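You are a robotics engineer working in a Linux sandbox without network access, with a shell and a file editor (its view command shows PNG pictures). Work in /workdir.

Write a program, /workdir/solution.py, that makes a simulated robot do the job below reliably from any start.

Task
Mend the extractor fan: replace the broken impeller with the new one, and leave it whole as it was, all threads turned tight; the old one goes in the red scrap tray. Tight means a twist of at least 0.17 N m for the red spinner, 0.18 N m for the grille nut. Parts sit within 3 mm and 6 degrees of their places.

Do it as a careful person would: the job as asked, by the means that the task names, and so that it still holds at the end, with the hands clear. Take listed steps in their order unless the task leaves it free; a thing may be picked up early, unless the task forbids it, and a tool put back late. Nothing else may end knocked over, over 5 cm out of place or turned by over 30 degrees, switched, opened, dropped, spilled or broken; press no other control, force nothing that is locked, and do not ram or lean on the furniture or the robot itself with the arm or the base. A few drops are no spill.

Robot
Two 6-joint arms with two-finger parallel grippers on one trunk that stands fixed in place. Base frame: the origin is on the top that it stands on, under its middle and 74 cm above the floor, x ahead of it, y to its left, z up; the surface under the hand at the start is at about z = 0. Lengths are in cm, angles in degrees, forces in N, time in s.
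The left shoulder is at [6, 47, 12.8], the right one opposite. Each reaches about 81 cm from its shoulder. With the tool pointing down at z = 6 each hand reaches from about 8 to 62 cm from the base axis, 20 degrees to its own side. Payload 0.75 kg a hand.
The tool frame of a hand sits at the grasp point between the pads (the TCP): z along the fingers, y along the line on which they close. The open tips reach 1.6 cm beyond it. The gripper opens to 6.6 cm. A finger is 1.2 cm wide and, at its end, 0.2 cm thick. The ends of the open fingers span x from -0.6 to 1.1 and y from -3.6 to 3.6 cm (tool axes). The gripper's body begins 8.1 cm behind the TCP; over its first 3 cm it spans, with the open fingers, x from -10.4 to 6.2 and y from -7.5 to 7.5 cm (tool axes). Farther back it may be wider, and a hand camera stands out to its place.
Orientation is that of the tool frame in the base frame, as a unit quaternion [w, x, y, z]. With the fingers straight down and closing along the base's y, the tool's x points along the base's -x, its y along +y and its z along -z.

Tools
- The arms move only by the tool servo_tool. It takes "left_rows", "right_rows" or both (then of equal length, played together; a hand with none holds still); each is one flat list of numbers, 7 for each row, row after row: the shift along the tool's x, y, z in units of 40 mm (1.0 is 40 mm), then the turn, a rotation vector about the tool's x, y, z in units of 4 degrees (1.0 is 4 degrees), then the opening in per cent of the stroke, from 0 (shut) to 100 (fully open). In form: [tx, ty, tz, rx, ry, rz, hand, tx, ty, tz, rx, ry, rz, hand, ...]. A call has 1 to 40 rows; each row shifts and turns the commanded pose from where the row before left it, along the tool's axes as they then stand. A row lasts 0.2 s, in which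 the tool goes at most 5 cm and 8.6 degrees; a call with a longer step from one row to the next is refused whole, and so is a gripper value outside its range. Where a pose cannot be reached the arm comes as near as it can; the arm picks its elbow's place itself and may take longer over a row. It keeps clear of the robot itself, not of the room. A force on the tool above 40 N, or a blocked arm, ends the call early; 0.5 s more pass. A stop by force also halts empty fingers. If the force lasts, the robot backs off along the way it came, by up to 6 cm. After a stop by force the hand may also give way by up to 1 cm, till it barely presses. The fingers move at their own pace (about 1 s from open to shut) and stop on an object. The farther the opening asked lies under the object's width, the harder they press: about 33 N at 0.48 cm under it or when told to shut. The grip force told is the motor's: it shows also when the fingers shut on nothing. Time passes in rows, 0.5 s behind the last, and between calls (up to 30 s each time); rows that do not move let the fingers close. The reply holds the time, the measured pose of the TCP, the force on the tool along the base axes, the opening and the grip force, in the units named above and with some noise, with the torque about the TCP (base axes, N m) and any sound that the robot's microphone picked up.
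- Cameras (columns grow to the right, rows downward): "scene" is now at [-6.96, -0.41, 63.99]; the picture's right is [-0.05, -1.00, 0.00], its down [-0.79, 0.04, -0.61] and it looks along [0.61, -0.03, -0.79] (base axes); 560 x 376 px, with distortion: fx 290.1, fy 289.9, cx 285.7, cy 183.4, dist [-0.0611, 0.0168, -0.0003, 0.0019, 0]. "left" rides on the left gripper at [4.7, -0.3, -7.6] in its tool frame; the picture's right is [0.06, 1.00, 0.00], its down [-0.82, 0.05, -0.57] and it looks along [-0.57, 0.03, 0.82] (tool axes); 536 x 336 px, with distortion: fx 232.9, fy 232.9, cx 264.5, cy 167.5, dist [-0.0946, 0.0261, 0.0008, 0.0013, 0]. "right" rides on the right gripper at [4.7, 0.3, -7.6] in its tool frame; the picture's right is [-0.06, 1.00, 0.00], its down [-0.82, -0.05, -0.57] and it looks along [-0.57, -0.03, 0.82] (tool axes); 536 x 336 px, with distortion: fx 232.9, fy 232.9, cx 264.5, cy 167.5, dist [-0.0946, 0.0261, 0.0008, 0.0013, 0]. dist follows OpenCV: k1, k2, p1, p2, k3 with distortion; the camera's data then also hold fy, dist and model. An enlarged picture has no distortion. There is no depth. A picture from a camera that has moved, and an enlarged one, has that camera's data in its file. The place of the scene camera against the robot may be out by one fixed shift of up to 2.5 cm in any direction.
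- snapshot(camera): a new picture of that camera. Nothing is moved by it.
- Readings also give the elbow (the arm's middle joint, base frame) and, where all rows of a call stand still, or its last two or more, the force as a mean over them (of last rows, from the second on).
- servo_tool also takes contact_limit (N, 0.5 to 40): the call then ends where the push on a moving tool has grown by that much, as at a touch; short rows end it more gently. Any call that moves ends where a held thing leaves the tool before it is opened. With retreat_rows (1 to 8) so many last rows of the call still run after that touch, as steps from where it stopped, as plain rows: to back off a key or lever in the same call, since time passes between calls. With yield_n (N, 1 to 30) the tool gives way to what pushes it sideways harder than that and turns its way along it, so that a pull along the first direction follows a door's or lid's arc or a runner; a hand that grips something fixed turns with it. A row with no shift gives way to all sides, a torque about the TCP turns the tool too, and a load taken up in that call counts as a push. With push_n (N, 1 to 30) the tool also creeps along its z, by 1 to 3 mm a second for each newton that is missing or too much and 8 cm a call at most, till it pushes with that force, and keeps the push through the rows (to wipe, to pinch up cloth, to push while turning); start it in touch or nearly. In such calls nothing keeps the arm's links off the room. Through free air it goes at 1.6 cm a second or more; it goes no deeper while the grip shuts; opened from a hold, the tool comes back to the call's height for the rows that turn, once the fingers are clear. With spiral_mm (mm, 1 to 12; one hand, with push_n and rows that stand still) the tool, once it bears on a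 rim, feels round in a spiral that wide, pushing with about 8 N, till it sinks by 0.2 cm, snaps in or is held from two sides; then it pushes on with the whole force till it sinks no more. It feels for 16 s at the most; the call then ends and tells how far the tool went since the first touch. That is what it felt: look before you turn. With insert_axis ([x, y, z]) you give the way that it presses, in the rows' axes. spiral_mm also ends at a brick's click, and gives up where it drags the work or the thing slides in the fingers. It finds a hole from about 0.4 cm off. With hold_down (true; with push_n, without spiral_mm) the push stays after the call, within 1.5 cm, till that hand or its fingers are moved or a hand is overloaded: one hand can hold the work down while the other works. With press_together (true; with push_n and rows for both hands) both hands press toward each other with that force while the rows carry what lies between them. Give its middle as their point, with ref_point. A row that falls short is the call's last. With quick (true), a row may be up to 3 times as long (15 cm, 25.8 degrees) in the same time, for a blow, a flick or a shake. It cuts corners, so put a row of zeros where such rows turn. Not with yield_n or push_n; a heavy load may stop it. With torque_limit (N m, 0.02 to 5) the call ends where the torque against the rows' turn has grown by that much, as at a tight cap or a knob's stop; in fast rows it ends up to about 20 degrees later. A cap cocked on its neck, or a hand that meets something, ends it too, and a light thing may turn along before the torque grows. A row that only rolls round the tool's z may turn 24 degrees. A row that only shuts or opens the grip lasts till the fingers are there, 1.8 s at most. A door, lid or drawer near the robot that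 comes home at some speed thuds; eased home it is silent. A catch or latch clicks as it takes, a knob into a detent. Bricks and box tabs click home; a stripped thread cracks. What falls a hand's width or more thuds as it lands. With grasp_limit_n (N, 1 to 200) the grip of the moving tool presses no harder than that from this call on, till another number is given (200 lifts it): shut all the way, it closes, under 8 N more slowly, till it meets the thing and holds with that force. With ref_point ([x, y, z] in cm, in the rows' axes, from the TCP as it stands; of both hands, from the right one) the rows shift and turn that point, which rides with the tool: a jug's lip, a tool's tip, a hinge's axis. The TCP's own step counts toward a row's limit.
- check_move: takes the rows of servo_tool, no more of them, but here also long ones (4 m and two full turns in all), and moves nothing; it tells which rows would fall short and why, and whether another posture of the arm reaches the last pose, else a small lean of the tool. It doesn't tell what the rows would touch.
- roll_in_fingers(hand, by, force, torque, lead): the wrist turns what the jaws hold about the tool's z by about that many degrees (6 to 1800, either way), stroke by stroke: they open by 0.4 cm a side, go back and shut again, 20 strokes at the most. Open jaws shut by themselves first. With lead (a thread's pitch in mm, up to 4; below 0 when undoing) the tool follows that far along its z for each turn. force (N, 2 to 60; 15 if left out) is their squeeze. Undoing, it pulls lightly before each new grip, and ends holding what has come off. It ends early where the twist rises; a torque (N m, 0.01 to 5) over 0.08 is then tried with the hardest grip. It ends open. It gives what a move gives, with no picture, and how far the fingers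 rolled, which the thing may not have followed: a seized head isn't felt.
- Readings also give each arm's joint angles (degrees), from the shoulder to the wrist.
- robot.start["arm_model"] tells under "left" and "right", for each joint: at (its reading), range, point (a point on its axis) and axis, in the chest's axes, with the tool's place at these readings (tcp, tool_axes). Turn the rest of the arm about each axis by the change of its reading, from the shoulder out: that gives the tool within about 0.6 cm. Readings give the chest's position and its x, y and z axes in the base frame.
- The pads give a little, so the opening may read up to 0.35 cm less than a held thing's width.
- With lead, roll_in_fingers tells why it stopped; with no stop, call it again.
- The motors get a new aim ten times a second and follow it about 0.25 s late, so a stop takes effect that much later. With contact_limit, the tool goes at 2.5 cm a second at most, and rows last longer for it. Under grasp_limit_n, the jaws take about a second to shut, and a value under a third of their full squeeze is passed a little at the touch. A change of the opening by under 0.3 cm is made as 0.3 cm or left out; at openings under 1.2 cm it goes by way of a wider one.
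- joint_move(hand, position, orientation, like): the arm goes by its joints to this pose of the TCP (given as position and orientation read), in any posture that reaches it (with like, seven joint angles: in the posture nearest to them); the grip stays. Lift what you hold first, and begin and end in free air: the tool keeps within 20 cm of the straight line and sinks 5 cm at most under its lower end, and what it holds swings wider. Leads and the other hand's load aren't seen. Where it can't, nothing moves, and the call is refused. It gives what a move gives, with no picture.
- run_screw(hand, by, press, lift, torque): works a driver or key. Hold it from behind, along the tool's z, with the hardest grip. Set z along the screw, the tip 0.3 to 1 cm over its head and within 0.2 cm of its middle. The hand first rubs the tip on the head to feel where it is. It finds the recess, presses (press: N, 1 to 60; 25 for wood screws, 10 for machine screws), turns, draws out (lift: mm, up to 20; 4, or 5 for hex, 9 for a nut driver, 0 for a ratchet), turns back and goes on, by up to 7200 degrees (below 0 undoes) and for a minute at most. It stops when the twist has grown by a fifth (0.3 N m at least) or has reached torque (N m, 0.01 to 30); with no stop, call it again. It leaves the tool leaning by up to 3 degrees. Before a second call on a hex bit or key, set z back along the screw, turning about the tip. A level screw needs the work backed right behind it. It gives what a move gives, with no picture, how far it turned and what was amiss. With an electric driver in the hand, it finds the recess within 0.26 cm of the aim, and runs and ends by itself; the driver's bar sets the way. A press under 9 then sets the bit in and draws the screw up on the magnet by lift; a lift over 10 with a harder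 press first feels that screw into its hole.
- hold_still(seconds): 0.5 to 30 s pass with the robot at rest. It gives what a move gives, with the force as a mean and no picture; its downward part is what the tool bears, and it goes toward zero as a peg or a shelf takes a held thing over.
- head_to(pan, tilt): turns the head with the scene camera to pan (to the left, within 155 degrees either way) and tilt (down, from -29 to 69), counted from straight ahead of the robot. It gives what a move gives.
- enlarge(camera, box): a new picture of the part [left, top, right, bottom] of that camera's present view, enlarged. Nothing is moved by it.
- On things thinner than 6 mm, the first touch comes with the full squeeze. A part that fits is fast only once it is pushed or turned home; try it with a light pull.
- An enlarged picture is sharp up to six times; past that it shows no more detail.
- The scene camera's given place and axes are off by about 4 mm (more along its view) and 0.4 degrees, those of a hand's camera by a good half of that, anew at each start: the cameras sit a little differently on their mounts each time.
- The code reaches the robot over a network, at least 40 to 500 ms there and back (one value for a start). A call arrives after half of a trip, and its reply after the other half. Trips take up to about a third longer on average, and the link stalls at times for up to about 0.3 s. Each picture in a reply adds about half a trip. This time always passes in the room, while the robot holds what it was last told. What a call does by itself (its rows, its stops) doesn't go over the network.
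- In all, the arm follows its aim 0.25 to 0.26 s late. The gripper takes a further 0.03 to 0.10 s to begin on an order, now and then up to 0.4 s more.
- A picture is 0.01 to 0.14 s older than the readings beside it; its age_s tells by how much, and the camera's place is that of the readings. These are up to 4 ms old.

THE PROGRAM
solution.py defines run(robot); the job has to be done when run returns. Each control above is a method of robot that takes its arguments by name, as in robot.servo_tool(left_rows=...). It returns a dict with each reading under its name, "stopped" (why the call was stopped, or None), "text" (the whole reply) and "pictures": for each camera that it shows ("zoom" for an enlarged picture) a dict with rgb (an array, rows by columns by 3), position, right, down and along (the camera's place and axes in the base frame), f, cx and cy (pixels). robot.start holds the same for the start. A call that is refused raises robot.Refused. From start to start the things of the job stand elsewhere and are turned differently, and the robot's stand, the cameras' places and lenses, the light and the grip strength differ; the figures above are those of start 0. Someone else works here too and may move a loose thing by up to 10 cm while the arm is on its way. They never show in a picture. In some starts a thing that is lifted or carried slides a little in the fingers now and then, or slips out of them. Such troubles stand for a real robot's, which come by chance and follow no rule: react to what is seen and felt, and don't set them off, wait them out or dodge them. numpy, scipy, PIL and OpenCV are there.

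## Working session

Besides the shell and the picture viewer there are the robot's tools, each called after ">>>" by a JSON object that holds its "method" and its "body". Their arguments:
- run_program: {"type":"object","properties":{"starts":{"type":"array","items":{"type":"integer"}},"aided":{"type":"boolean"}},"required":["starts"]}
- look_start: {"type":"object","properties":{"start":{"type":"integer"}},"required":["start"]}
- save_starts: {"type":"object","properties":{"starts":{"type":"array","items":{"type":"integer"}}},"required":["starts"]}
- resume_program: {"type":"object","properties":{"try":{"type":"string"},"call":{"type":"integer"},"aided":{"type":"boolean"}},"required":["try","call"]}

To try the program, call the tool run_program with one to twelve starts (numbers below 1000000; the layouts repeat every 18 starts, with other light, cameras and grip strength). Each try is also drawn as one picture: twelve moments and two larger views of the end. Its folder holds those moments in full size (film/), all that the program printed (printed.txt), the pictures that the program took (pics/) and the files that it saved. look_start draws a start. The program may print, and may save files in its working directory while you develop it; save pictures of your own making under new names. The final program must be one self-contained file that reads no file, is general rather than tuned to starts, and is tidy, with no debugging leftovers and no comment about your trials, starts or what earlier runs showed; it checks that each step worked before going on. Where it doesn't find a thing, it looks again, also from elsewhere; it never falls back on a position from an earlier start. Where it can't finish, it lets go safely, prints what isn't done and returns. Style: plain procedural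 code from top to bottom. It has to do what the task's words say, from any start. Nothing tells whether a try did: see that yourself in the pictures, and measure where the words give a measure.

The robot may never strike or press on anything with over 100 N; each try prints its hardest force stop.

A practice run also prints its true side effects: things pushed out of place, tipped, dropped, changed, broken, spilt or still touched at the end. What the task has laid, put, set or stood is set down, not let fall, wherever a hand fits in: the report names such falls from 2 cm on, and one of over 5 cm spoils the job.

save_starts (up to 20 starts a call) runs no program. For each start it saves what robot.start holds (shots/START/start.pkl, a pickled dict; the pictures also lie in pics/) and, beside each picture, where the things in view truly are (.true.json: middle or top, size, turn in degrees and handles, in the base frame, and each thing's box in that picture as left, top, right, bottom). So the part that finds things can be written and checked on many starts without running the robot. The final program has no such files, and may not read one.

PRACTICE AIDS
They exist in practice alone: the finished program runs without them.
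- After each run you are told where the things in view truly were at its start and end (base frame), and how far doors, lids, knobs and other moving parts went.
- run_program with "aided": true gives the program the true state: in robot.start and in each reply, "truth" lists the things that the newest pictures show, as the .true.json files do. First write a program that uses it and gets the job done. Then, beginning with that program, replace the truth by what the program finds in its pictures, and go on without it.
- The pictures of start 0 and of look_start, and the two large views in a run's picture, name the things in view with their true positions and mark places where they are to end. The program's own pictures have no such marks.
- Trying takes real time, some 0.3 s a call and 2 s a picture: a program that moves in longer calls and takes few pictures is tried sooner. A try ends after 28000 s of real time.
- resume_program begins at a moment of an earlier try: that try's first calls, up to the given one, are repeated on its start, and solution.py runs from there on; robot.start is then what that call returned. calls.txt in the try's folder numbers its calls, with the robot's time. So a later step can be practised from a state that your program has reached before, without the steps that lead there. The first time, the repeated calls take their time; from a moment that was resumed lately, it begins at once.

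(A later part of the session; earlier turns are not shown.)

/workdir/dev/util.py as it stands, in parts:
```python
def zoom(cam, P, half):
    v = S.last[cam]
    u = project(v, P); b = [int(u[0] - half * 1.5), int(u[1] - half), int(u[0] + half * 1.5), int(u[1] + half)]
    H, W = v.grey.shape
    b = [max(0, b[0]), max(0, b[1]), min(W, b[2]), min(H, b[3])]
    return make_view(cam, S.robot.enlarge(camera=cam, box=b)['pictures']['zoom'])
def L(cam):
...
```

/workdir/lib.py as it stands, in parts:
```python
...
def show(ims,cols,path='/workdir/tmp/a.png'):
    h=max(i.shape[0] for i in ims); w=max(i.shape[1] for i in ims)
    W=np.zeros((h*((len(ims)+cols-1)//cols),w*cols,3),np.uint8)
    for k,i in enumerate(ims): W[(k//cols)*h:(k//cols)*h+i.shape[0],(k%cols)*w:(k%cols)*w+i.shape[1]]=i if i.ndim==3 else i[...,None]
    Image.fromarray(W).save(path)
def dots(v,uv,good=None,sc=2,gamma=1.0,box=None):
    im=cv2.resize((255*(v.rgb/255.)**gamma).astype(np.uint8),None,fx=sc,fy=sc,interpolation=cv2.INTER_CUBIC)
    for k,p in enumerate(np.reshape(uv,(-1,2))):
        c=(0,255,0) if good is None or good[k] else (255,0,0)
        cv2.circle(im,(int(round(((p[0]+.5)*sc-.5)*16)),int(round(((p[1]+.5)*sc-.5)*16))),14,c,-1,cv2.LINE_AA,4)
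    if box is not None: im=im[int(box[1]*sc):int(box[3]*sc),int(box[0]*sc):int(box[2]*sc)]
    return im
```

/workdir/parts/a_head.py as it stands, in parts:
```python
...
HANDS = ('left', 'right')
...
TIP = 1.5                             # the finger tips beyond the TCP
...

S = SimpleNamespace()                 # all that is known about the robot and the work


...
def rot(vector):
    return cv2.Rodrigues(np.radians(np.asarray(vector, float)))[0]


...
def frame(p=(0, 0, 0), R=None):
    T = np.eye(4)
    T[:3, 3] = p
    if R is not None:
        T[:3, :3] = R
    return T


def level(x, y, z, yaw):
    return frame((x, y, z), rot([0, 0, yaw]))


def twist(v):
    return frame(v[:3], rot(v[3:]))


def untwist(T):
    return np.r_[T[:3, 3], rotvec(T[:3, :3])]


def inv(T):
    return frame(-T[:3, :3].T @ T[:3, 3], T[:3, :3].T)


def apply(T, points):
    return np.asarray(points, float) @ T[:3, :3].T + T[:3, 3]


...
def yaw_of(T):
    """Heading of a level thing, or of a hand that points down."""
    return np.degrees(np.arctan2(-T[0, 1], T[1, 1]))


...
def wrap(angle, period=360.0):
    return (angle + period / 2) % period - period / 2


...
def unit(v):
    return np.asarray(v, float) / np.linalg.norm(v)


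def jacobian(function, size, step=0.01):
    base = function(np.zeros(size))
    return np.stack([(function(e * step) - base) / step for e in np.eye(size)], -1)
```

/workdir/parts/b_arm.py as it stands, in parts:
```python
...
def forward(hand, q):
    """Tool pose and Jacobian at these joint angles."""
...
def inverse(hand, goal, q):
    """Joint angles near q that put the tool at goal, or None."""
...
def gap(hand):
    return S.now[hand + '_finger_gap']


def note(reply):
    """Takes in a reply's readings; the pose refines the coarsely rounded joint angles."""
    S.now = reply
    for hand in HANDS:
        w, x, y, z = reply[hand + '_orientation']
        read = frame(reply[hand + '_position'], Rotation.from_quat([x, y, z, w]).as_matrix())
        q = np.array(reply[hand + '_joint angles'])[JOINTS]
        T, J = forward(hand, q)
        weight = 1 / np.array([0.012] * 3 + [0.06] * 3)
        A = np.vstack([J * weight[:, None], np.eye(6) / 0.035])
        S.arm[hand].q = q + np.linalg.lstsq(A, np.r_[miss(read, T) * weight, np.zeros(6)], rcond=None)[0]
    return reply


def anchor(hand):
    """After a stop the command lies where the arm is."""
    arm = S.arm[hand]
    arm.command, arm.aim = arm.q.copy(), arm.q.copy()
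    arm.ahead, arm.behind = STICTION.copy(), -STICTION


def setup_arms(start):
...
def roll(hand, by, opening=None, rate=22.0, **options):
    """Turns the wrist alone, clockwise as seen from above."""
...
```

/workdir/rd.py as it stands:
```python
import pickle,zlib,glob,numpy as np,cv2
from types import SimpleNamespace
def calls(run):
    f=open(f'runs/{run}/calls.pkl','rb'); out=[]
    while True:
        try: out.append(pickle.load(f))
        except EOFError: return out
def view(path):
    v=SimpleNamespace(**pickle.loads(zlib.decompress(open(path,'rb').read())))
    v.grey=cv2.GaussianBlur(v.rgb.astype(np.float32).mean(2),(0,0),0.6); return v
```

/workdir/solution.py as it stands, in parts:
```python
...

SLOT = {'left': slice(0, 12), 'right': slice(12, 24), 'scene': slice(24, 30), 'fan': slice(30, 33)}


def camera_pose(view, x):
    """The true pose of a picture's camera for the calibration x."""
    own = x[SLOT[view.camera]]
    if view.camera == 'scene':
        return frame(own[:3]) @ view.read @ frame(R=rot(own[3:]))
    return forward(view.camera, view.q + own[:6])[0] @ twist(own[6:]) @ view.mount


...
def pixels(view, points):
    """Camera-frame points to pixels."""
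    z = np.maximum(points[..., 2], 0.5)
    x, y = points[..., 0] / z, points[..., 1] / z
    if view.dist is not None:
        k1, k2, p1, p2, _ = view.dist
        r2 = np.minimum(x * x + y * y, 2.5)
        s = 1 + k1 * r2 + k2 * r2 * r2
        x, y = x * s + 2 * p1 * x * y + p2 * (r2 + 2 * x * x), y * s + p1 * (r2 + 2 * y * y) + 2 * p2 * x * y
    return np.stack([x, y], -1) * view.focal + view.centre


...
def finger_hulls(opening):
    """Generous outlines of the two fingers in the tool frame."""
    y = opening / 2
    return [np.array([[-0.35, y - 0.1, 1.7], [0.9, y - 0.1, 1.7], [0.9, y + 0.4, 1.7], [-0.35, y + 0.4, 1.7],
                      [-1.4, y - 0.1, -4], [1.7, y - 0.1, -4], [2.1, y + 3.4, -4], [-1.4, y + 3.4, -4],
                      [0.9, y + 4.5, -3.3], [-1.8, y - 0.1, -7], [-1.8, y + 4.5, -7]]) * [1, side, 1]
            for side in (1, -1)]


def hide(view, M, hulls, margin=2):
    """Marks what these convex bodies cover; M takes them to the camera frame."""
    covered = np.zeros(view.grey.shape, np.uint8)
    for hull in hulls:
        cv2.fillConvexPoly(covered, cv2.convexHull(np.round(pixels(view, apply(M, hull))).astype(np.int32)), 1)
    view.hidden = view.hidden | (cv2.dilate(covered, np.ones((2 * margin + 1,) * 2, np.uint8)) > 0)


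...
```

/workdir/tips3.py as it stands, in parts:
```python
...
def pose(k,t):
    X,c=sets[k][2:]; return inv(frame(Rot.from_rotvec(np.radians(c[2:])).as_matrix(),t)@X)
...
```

```bash
cd /workdir && cp -r parts parts_v1 && cat > parts/c_vision.py <<'E'


# ---------------------------------------------------------------- pictures

def camera_pose(view, x):
    """The true pose of a picture's camera for the calibration x."""
    own = x[SLOT[view.camera]]
    if view.camera == 'scene':
        return frame(own[:3]) @ view.read @ frame(R=rot(own[3:]))
    return forward(view.camera, view.q + own[:6])[0] @ twist(own[6:]) @ S.arm[view.camera].mount


def read_pose(picture):
    axes = np.transpose([picture['right'], picture['down'], picture['along']])
    return frame(picture['position'], Rotation.from_matrix(axes).as_matrix())


def lens(hand):
    """The pose of a hand's camera in its tool frame."""
    return twist(S.x[SLOT[hand]][6:]) @ S.arm[hand].mount


def make_view(camera, picture):
    view = SimpleNamespace(camera=camera, rgb=picture['rgb'], dist=picture.get('dist'), read=read_pose(picture),
                           focal=np.array([picture['f'], picture.get('fy', picture['f'])]),
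                           centre=np.array([picture['cx'], picture['cy']]),
                           hidden=np.zeros(picture['rgb'].shape[:2], bool), images={})
    if camera != 'scene':
        arm = S.arm[camera]
        view.q, view.gap = inverse(camera, view.read @ inv(arm.mount), arm.q), gap(camera)
        if view.q is None:
            view.q = arm.q
        hide(view, inv(lens(camera)), finger_hulls(view.gap))
    view.pose = camera_pose(view, S.x)
    return view


def look(camera):
    return make_view(camera, S.robot.snapshot(camera=camera)['pictures'][camera])


def closer(view, point, radius):
    """An enlarged picture of what lies round a point of this view."""
    rows, columns = view.hidden.shape
    half = radius * view.focal[0] / max(apply(inv(view.pose), point)[2], 3)
    half = np.clip(half, rows / 12, rows / 2 - 1) * np.array([columns / rows, 1])
    middle = np.clip(project(view, point), half, [columns, rows] - half)
    box = [int(v) for v in np.r_[middle - half, middle + half]]
    return make_view(view.camera, S.robot.enlarge(camera=view.camera, box=box)['pictures']['zoom'])


def pixels(view, points):
    """Camera-frame points to pixels."""
    z = np.maximum(points[..., 2], 0.5)
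    x, y = points[..., 0] / z, points[..., 1] / z
    if view.dist is not None:
        k1, k2, p1, p2, _ = view.dist
        r2 = np.minimum(x * x + y * y, 2.5)
        s = 1 + k1 * r2 + k2 * r2 * r2
        x, y = x * s + 2 * p1 * x * y + p2 * (r2 + 2 * x * x), y * s + p1 * (r2 + 2 * y * y) + 2 * p2 * x * y
    return np.stack([x, y], -1) * view.focal + view.centre


def project(view, points):
    return pixels(view, apply(inv(view.pose), points))


def sample(image, uv, how=cv2.INTER_LINEAR):
    uv = np.asarray(uv, np.float32)
    return cv2.remap(image, uv[..., 0], uv[..., 1], how, borderMode=cv2.BORDER_REPLICATE)


def image_of(view, channel):
    """The picture in colour with its shadows lifted, or one colour's strength as darkness."""
    if channel not in view.images:
        rgb = cv2.GaussianBlur(view.rgb.astype(np.float32), (0, 0), 0.6 if view.dist is not None else 1.0)
        if channel == 'plain':
            image = 255 * ((rgb + 8) / 263) ** 0.7
        else:
            r, g, b = np.moveaxis(rgb / (rgb.sum(2, keepdims=True) + 30), 2, 0)
            strength = {'red': r - np.maximum(g, b), 'blue': b - r, 'tan': np.minimum(r, g + 0.05) - b}[channel]
            image = np.dstack([-300 * strength] * 3)
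        view.images[channel] = np.ascontiguousarray(image, np.float32)
    return view.images[channel]


def finger_hulls(opening):
    """Generous outlines of the two fingers in the tool frame."""
    y = opening / 2
    return [np.array([[-0.35, y - 0.1, 1.7], [0.9, y - 0.1, 1.7], [0.9, y + 0.4, 1.7], [-0.35, y + 0.4, 1.7],
                      [-1.4, y - 0.1, -4], [1.7, y - 0.1, -4], [2.1, y + 3.4, -4], [-1.4, y + 3.4, -4],
                      [0.9, y + 4.5, -3.3], [-1.8, y - 0.1, -7], [-1.8, y + 4.5, -7]]) * [1, side, 1]
            for side in (1, -1)]


def hide(view, M, hulls, margin=2):
    """Marks what these convex bodies cover; M takes them to the camera frame."""
    covered = np.zeros(view.hidden.shape, np.uint8)
    for hull in hulls:
        cv2.fillConvexPoly(covered, cv2.convexHull(np.round(pixels(view, apply(M, hull))).astype(np.int32)), 1)
    view.hidden = view.hidden | (cv2.dilate(covered, np.ones((2 * margin + 1,) * 2, np.uint8)) > 0)


def visible(view, uv):
    rows, columns = view.hidden.shape
    at = np.clip(np.round(uv).astype(int), 0, [columns - 1, rows - 1])
    return np.all((uv > 3) & (uv < [columns - 4, rows - 4]), -1) & ~view.hidden[at[..., 1], at[..., 0]]


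# ---------------------------------------------------------------- fitting edge models
# A model is a function of the eye's place that gives rows of edge samples: the place, the edge's
# direction, and the direction of its darker side, which is zero where either side may be darker.

def straight(a, b, dark=(0, 0, 0), step=0.25):
    a, b = np.array(a, float), np.array(b, float)
    count = max(1, int(np.linalg.norm(b - a) / step))
    places = a + np.outer((np.arange(count) + 0.5) / count, b - a)
    return np.hstack([places, np.tile(np.r_[unit(b - a), dark], (count, 1))])


def circle(radius, z, dark=0, count=60, first=0.0, last=360.0):
    """A level circle or arc; dark is -1 if its inside is the darker side."""
    angle = np.radians(first + (last - first) * (np.arange(count) + 0.5) / count)
    out = np.stack([np.cos(angle), np.sin(angle), 0 * angle], 1)
    return np.hstack([out * radius + [0, 0, z], np.cross([0, 0, 1], out), dark * out])


def edge_pixels(view, M, edges):
    uv = pixels(view, apply(M, edges[:, :3]))
    along = pixels(view, apply(M, edges[:, :3] + 0.02 * edges[:, 3:6])) - uv
    along /= np.linalg.norm(along, axis=1, keepdims=True) + 1e-9
    across = along[:, ::-1] * [-1, 1]
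    dark = pixels(view, apply(M, edges[:, :3] + 0.02 * edges[:, 6:9])) - uv
    return uv, along, across * np.where((across * dark).sum(1) < 0, -1, 1)[:, None]


def find_edges(image, uv, along, across, either, span):
    """Offset and strength of the best step near each sample."""
    offset = np.arange(-span - 1, span + 1.01, 0.5)
    track = uv[:, None] + offset[:, None] * across[:, None]
    profile = sum(sample(image, track + k * along[:, None], cv2.INTER_CUBIC) for k in (-1, 0, 1)) / 3
    fall, offset = profile[:, :-2] - profile[:, 2:], offset[1:-1]
    fall = np.where(either[:, None], np.sqrt(np.square(fall).mean(2)), fall.mean(2))
    peak = (fall[:, 1:-1] >= fall[:, :-2]) & (fall[:, 1:-1] >= fall[:, 2:])
    rated = (fall * np.exp(-0.5 * (offset / span) ** 2))[:, 1:-1]
    i, j = np.arange(len(uv)), np.argmax(np.where(peak, rated, -1e9), 1) + 1
    a, b, c = fall[i, j - 1], fall[i, j], fall[i, j + 1]
    return offset[j] + 0.25 * np.clip((a - c) / np.minimum(a - 2 * b + c, -1e-6), -1, 1), b * peak[i, j - 1]


def refine(view, kind, pose, spread, slack=0.3):
    """Fits a kind's edges to the picture, from a pose that is trusted to within spread
    (along and about its own axes) and whose edges lie within slack of the true ones."""
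    image, prior = image_of(view, kind.channel), np.diag(1 / np.square(spread))
    M = first = inv(view.pose) @ pose
    scale = view.focal[0] / np.linalg.norm(apply(M, [0, 0, kind.height]))
    fine = max(0.8, kind.rough * scale)
    for span in np.geomspace(max(4 * fine, slack * scale), 2.5 * fine, 5):
        edges = kind.edges(inv(M)[:3, 3])
        uv, along, across = edge_pixels(view, M, edges)
        seen = visible(view, uv)
        if seen.sum() < max(12, 0.15 * len(seen)):
            return SimpleNamespace(M=first, pose=pose, share=0.0, seen=0.0)
        edges, uv, along, across = edges[seen], uv[seen], along[seen], across[seen]
        offset, strength = find_edges(image, uv, along, across, ~edges[:, 6:].any(1), span)
        found = strength > kind.faint
        J = jacobian(lambda v: (pixels(view, apply(M @ twist(v), edges[:, :3])) * across).sum(1), 6)
        drift, weight = untwist(inv(M) @ first), found / fine ** 2
        for _ in range(5):
            information = J.T @ (J * weight[:, None])
            step = np.linalg.solve(information + prior, J.T @ (weight * offset) + prior @ drift)
            weight = found / (1 + ((offset - J @ step) / (span / 5)) ** 2) / fine ** 2
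        M = M @ twist(step)
    good = found & (np.abs(offset - J @ step) < fine)
    return SimpleNamespace(M=M, pose=view.pose @ M, share=good.mean(), seen=seen.mean(), information=information,
                           uv=uv, good=good)


def scan(view, kind, middle, reach, yaws=(0,), keep=5):
    """Level poses within reach of middle at which a kind's edges show best, from a picture drawn as seen from above."""
    eye, top = view.pose[:3, 3], middle[2] + kind.height
    pitch = max(kind.grain, 0.7 * np.linalg.norm(eye - [middle[0], middle[1], top]) / view.focal[0])
    inner, border = int(reach / pitch) + 1, int((kind.radius + 0.8 * kind.height) / pitch) + 2
    cells = np.moveaxis(np.mgrid[-inner - border:inner + border + 1, -inner - border:inner + border + 1], 0, -1)
    uv = project(view, np.dstack([middle[:2] + pitch * cells, np.full(cells.shape[:2], top)]))
    density = view.focal[0] * pitch / np.linalg.norm(eye - [middle[0], middle[1], top])
    flat = sample(cv2.GaussianBlur(image_of(view, kind.channel), (0, 0), max(0.6, 0.8 * density)), uv)
    slope = np.stack([cv2.Sobel(flat, -1, 0, 1), cv2.Sobel(flat, -1, 1, 0)], -1) / 8
    slope *= (visible(view, uv) / (np.sqrt(np.square(slope).sum(3).mean(2)) + kind.faint))[..., None, None]
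    gx, gy = slope[..., 0], slope[..., 1]
    fields = [field.mean(2).astype(np.float32) for field in (gx, gy, gx * gx - gy * gy, 2 * gx * gy)]
    guesses = []
    for yaw in yaws:
        T = level(middle[0], middle[1], middle[2], yaw)
        edges = kind.edges(apply(inv(T), eye))
        sight = apply(T, edges[:, :3]) - eye
        at = np.round(((eye + sight * ((top - eye[2]) / sight[:, 2:]))[:, :2] - middle[:2]) / pitch).astype(int)
        dx, dy = (edges[:, 6:9] @ T[:3, :3].T)[:, :2].T
        tx, ty = (edges[:, 3:6] @ T[:3, :3].T)[:, :2].T * ~edges[:, 6:].any(1)
        votes = 0
        for field, weights in zip(fields, (-dx, -dy, ty * ty - tx * tx, -2 * tx * ty)):
            if weights.any():
                kernel = np.zeros((2 * border + 1,) * 2, np.float32)
                np.add.at(kernel, tuple(np.clip(at + border, 0, 2 * border).T), weights)
                votes = votes + cv2.matchTemplate(field, kernel, cv2.TM_CCORR)
        votes = votes / len(edges)
        votes[np.linalg.norm(cells[border:-border, border:-border], axis=2) > inner] = -1
        peaks = np.argwhere(votes >= cv2.dilate(votes, np.ones((7, 7), np.uint8)))
        for cell in peaks[np.argsort(-votes[tuple(peaks.T)])[:keep]]:
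            guesses.append((votes[tuple(cell)], frame(np.r_[pitch * (cell - inner), 0]) @ T))
    return [T for _, T in sorted(guesses, key=lambda guess: -guess[0])[:keep]]


def coloured(view, kind, pose):
    """Whether the thing's top has its kind's colour."""
    uv = project(view, apply(pose, kind.patch))
    uv = uv[visible(view, uv)]
    if kind.colour is None or len(uv) == 0:
        return kind.colour is None
    strength = {name: -np.median(sample(image_of(view, name)[..., 0], uv[None])) / 300 for name in COLOURS}
    if kind.colour == 'black':
        return all(strength[name] < COLOURS[name] for name in COLOURS)
    return strength[kind.colour] > COLOURS[kind.colour]


def search(view, kind, middle, reach, yaws=(0,), spread=(1, 1, 0.2, 0.5, 0.5, 6), heights=(0,), keep=5):
    """The best fit of a kind that stands within reach of middle, or None."""
    fits = [refine(view, kind, guess, spread, 3 * kind.grain)
            for dz in heights for guess in scan(view, kind, np.add(middle, [0, 0, dz]), reach, yaws, keep)]
    fits = [fit for fit in fits if fit.share > kind.enough and coloured(view, kind, fit.pose)]
    return max(fits, key=lambda fit: fit.share ** 3 * fit.seen, default=None)
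E
cat > parts/d_models.py <<'E'


# ---------------------------------------------------------------- what the things look like

COLOURS = {'red': 0.2, 'blue': 0.15, 'tan': 0.08}       # from this strength on a thing has the colour


def square_edges(eye, half, top, bottom, dark, gap=0.0):
    """A square box's outline: its upper edge, or its lower one where the side shows."""
    edges, end = [], half - 0.3
    for side in (1, -1):
        z = top if side * eye[0] < half else bottom
        edges.append(straight([half * side, -end, z], [half * side, end, z], [side * dark, 0, 0]))
        z = top if side * eye[1] < half else bottom
        edges += [straight([a, half * side, z], [b, half * side, z], [0, side * dark, 0])
                  for a, b in ((-end, -gap), (gap, end))]
    return edges


def slot_edges(eye, z):
    edges = []
    for x in 0.9356 * np.arange(-6, 7):
        away = 1 if eye[0] < x else -1
        edges += [straight([x - 0.155 * away, 2 * side, z], [x - 0.155 * away, 5 * side, z], [away, 0, 0], 0.5)
                  for side in (1, -1)]
    return edges


def closed_edges(eye):
    return np.vstack(square_edges(eye, 7.5, 9.6, 6.8, 1, 2.5) + slot_edges(eye, 9.59))


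def flange_edges(eye):
    return np.vstack(square_edges(eye, 7.5, 7.2, 6.8, 1, 1.0))


def open_edges(eye):
    return np.vstack([flange_edges(eye), circle(4.65, 7.2, -1, 140)])


def grille_edges(eye):
    return np.vstack(square_edges(eye, 7.5, 2.4, 0, 1) + slot_edges(eye, 2.39))


def board_edges(eye):
    corners = np.array([[14, 36, 0.75], [-14, 36, 0.75], [-14, -36, 0.75], [14, -36, 0.75]]) - 0.0
    return np.vstack([straight(a, b, step=0.8) for a, b in zip(corners, np.roll(corners, 1, 0))])


def tray_edges(eye):
    return np.vstack(square_edges(eye, 6.5, 2.2, 0.2, -1))


def hub_edges(eye):
    return np.vstack([circle(1.58, 2.6), circle(0.44, 2.6, -1, 30)])


def finger_edges(opening):
    edges = []
    for side in (1, -1):
        y = side * opening / 2
        edges += [straight([0, y, TIP], [0.6, y, TIP], [0, side, 0], 0.05),
                  straight([-0.229, y, 1.2], [-0.513, y, -0.5], [1, 0, 0], 0.1),
                  straight([0.846, y + 0.294 * side, 1.3], [1.108, y + 0.954 * side, -0.1], [-1, 0, 0], 0.1)]
    return np.vstack(edges)


def shape(edges, radius, height, **more):
    """How a kind of thing is told in a picture.  Its origin lies under its middle."""
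    traits = dict(channel='plain', colour=None, grain=0.15, rough=0.02, faint=4.0, enough=0.7, patch=np.zeros((1, 3)))
    return SimpleNamespace(edges=edges, radius=radius, height=height, **{**traits, **more})


CLOSED_FAN = shape(closed_edges, 10.6, 9.6)
FILTERED_FAN = shape(flange_edges, 10.6, 7.2)
OPEN_FAN = shape(open_edges, 10.6, 7.2, enough=0.6)
BOARD = shape(board_edges, 39, 0.75, grain=0.35, rough=0.3, enough=0.5)
TRAY = shape(tray_edges, 9.2, 2.2, channel='red', colour='red', grain=0.25, rough=0.2, patch=circle(5, 0.4)[:, :3])
NEW_IMPELLER = shape(hub_edges, 4.4, 2.6, colour='blue', grain=0.1, rough=0.04, patch=circle(1.0, 2.6)[:, :3])
E
cat > parts/e_calib.py <<'E'
E
rm parts/d_calib.py
python3 - <<'E'
import re
p='/workdir/parts/a_head.py'; s=open(p).read()
s=s.replace("\nS = SimpleNamespace() ","SLOT = {'left': slice(0, 12), 'right': slice(12, 24), 'scene': slice(24, 30), 'fan': slice(30, 33)}\n\nS = SimpleNamespace() ")
open(p,'w').write(s)
p='/workdir/parts/b_arm.py'; s=open(p).read()
s=s.replace("""    for hand in HANDS:
        anchor(hand)

""","""    for hand in HANDS:
        anchor(hand)
        S.arm[hand].mount = inv(forward(hand, S.arm[hand].q)[0]) @ read_pose(start['pictures'][hand])

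""")
open(p,'w').write(s)
E
cat > tmp/sv.py <<'E'
import sys,json,time; sys.path.insert(0,'/workdir')
from lib import *
ims=[]
for s in range(18):
    st=pickle.load(open(f'shots/{s}/start.pkl','rb')); S.x=np.zeros(33); setup_arms(st)
    T=json.load(open(glob.glob(f'/workdir/shots/{s}/pics/*scene.true.json')[0])); T=T if isinstance(T,list) else T.get('things',T.get('truth'))
    g=lambda n:[o for o in T if n in o['name'] and 'centre' in o][0]
    v=make_view('scene',st['pictures']['scene']); t=time.time(); out=[]; uv=[];gd=[]
    for name,kind,mid,reach,yaws,hs in (('board',BOARD,[28,0,0],14,range(-8,9,1),(0,)),('housing',CLOSED_FAN,[28,5,0],25,range(-90,90,4),(0,)),('scrap',TRAY,[30,-20,.7],25,range(-45,45,6),(0,)),('new imp',NEW_IMPELLER,[28,-10,.7],25,(0,),(0,))):
        f=search(v,kind,np.array(mid,float),reach,yaws,(1,1,1.5,.5,.5,6),hs,keep=8)
        if f is None: out.append(name+' NONE'); continue
        o=g(name); out.append('%s %.2f %s %.0f'%(name,f.share,np.round(f.pose[:3,3]-np.r_[o['centre'][:2],mid[2]],1),wrap(yaw_of(f.pose)-o['yaw']-90,90 if name=='scrap' else 180))); uv.append(f.uv); gd.append(f.good)
    print(s,' | '.join(out),round(time.time()-t,1))
    ims.append(dots(v,np.vstack(uv),np.concatenate(gd),1,box=(0,60,560,300)))
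show(ims,3)
E
python3 tmp/sv.py
```

```text
0 board 0.83 [-0.3  1.3  1.1] 0 | housing 0.95 [-0.7  1.   1.8] 0 | scrap 0.89 [ 1.8 -0.1 -1.4] -0 | new imp 0.94 [-0.   1.   0.9] -0 2.0
1 board 0.83 [0.  0.1 0.7] 1 | housing 1.00 [-0.7  0.3  1.9] 0 | scrap 0.86 [ 1.6 -0.6 -1.5] 0 | new imp 1.00 [0.3 0.1 0.1] 1 1.8
2 board 0.79 [-0.6  1.   0.9] -1 | housing 0.99 [-0.7  0.7  1.4] 0 | scrap 0.87 [ 1.3 -0.7 -1.6] -1 | new imp 0.99 [-0.   0.4  0.4] -36 1.0
3 board 0.90 [-0.1  0.9  0.8] 1 | housing 0.97 [-0.4  0.8  1.5] 1 | scrap 0.90 [ 1.8 -0.5 -2. ] 0 | new imp 0.98 [0.4 0.7 0.3] -3 1.1
4 board 0.76 [-0.7  0.3  0.7] -0 | housing 0.95 [-1.2  0.2  1.1] 0 | scrap 0.89 [ 0.8 -0.8 -1.7] 0 | new imp 0.98 [-0.4 -0.  -0.2] -9 1.2
5 board 0.86 [-0.4 -0.4  1.4] 0 | housing 0.97 [-0.5 -0.4  1.8] -0 | scrap 0.90 [ 1.1 -1.4 -0.6] -0 | new imp 0.96 [ 0.1 -0.5  0.8] 58 1.9
6 board 0.86 [ 0.7 -0.   0.9] 0 | housing 0.92 [ 0.6 -0.3  1.4] -1 | scrap 0.85 [ 2.  -1.1 -1.3] -0 | new imp 0.96 [ 1.3 -0.4 -0. ] -29 1.9
7 board 0.81 [ 0.3 -0.8  0.7] -0 | housing 1.00 [-0.1 -0.9  1.4] -1 | scrap 0.83 [ 1.7 -1.9 -1.4] -0 | new imp 0.96 [ 1.1 -1.2 -0.1] -66 2.1
8 board 0.82 [ 0.1 -0.1  0.9] -0 | housing 0.99 [-0.2 -0.4  1.4] -1 | scrap 0.90 [ 1.5 -1.3 -1.2] -0 | new imp 0.99 [ 0.3 -0.4  0.3] -0 1.9
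9 board 0.91 [0.4 0.2 0.7] 0 | housing 1.00 [ 0.2 -0.1  1.4] -0 | scrap 0.90 [ 2.2 -0.7 -1.4] 1 | new imp 0.99 [0.5 0.  0.9] -0 2.0
10 board 0.88 [ 1.  -0.1  0.4] 1 | housing 0.91 [ 0.8 -0.1  0.9] 0 | scrap 0.90 [ 2.6 -0.9 -1.3] 0 | new imp 1.00 [ 1.7 -0.3 -0.3] -85 1.8
11 board 0.88 [0.8 0.5 0.8] -0 | housing 0.99 [0.6 0.3 1.3] 0 | scrap 0.92 [ 2.2 -0.5 -1. ] -0 | new imp 0.99 [1.  0.3 0.5] -0 1.9
12 board 0.77 [-0.5  0.4  1.2] 0 | housing 0.92 [-0.5 -0.4  1.2] -0 | scrap 0.90 [ 2.2 -2.  -2.5] -0 | new imp 0.93 [ 0.3 -0.5 -0.1] 8 1.0
13 board 0.86 [-0.5  1.3  1.5] -1 | housing 1.00 [-0.7  0.9  2.1] -0 | scrap 0.90 [ 1.3 -0.1 -1.1] -1 | new imp 0.99 [-0.   0.8  0.5] -0 1.1
14 board 0.95 [1.1 0.2 0.9] 0 | housing 1.00 [ 0.9 -0.1  1.5] 1 | scrap 0.89 [ 2.9 -0.9 -1. ] 0 | new imp 1.00 [ 1.7 -0.3  0.3] -0 2.0
15 board 0.86 [1.2 1.3 1.4] -0 | housing 1.00 [0.8 1.  2. ] -0 | scrap 0.86 [ 3.   0.2 -1. ] -0 | new imp 0.97 [1.4 1.1 1. ] -1 1.9
16 board 0.80 [0.3 0.4 1. ] 0 | housing 0.84 [-0.6  0.   1.9] -0 | scrap 0.88 [ 1.5 -0.5 -0.7] 0 | new imp 0.99 [0.2 0.1 0.7] 50 1.0
17 board 0.89 [0.2 1.9 0.5] 1 | housing 0.99 [-0.4  1.9  1.2] 1 | scrap 0.88 [ 2.   1.  -1.8] 0 | new imp 0.99 [ 0.7  1.8 -0.2] 11 1.5
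```

View /workdir/tmp/a.png

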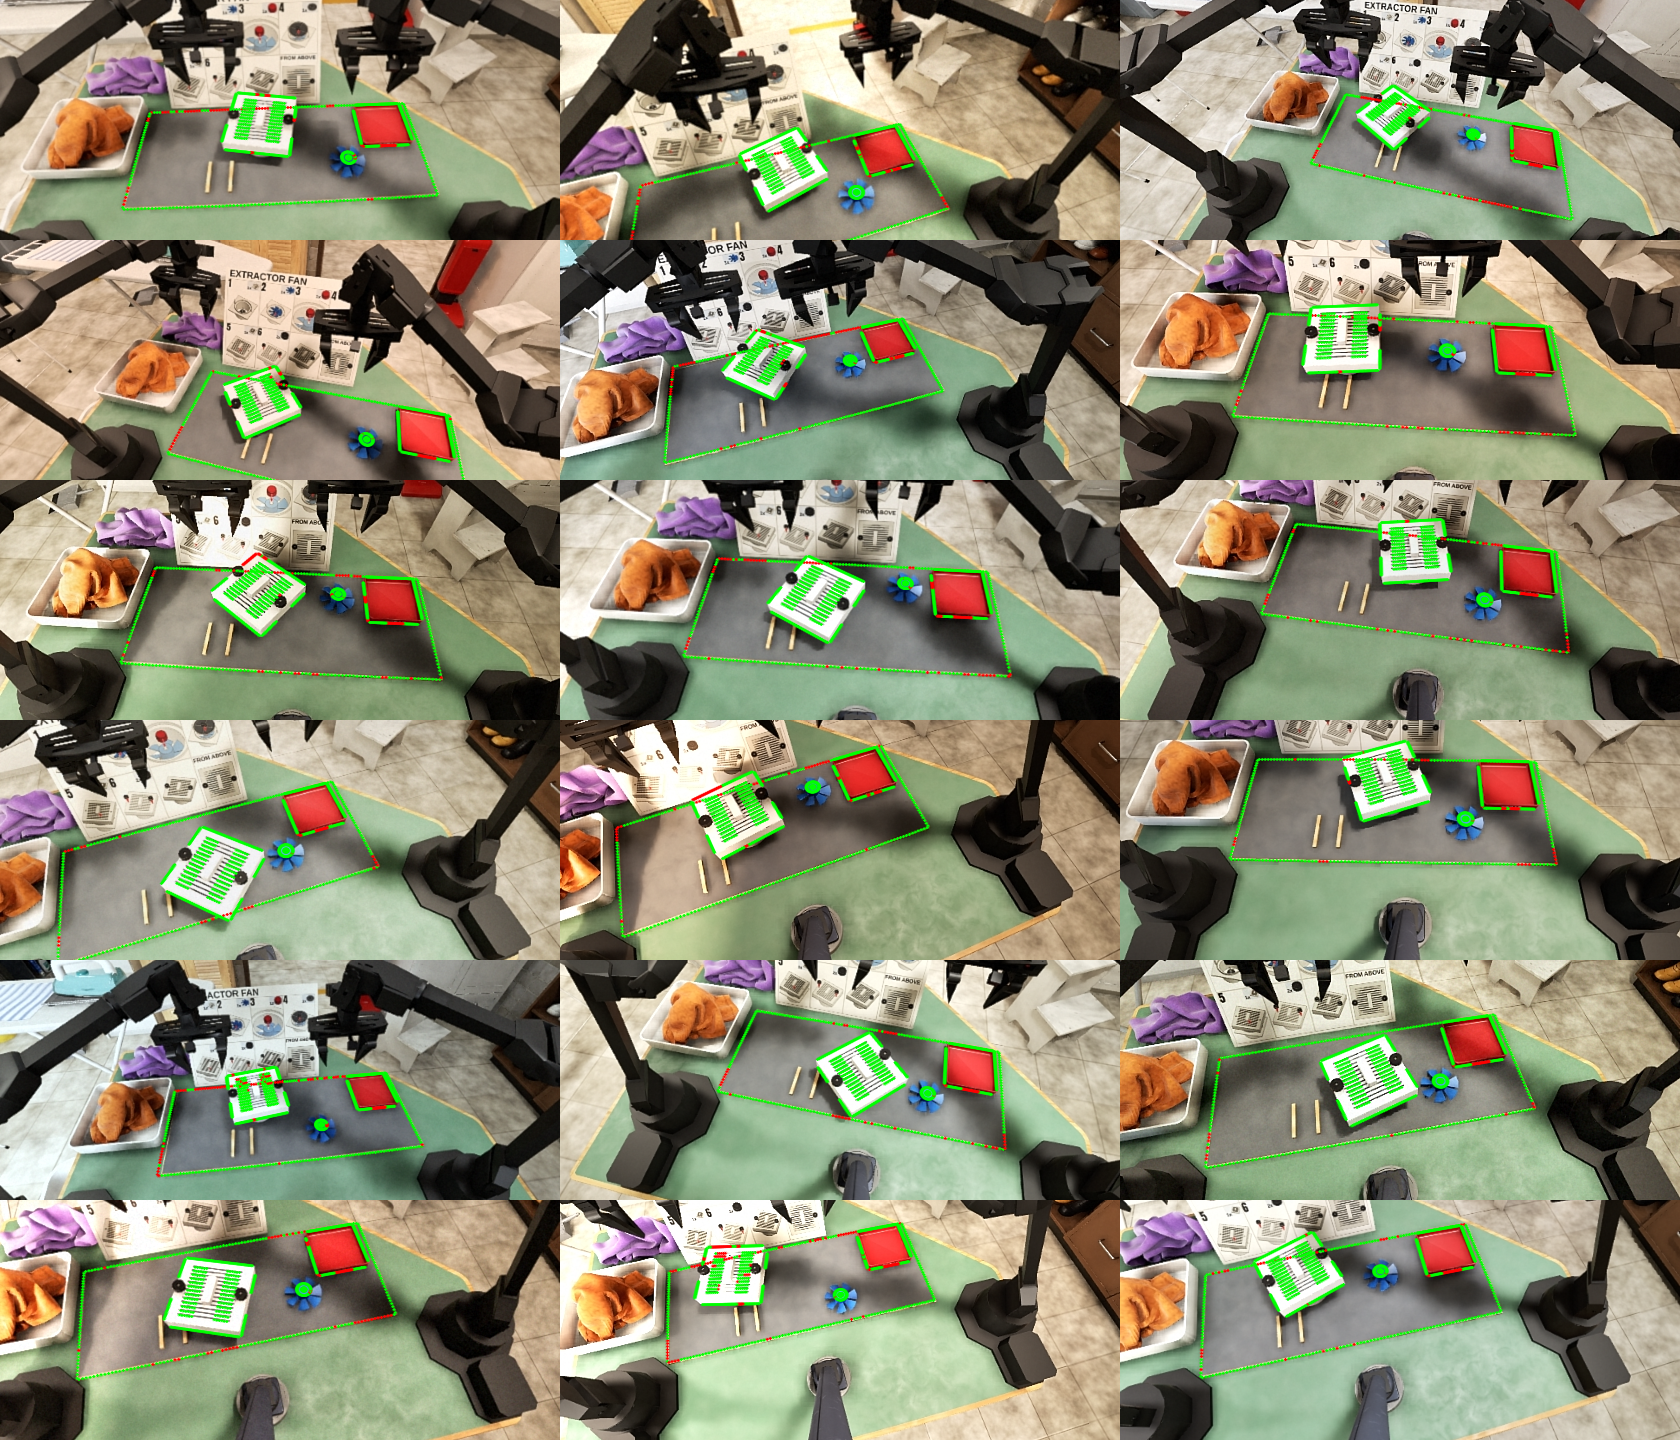

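```bash
cd /workdir && ls parts parts_v1 dev tmp | head -120 && wc -l parts/* parts_v1/*
```

```text
dev:
e1.py
e2.py
e3.py
e4.py
e5.py
e6.py
e7.py
e8.py
harness.py
util.py

parts:
a_head.py
b_arm.py
c_vision.py
d_models.py
e_calib.py

parts_v1:
a_head.py
b_arm.py
c_vision.py
d_calib.py

tmp:
a.png
an1.py
an2.py
an3.py
an4.py
cal1.pkl
lay.py
scenes0.png
scenes1.png
sv.py
z.png
   99 parts/a_head.py
  211 parts/b_arm.py
  231 parts/c_vision.py
   79 parts/d_models.py
    0 parts/e_calib.py
   98 parts_v1/a_head.py
  210 parts_v1/b_arm.py
  162 parts_v1/c_vision.py
  114 parts_v1/d_calib.py
 1204 total
```

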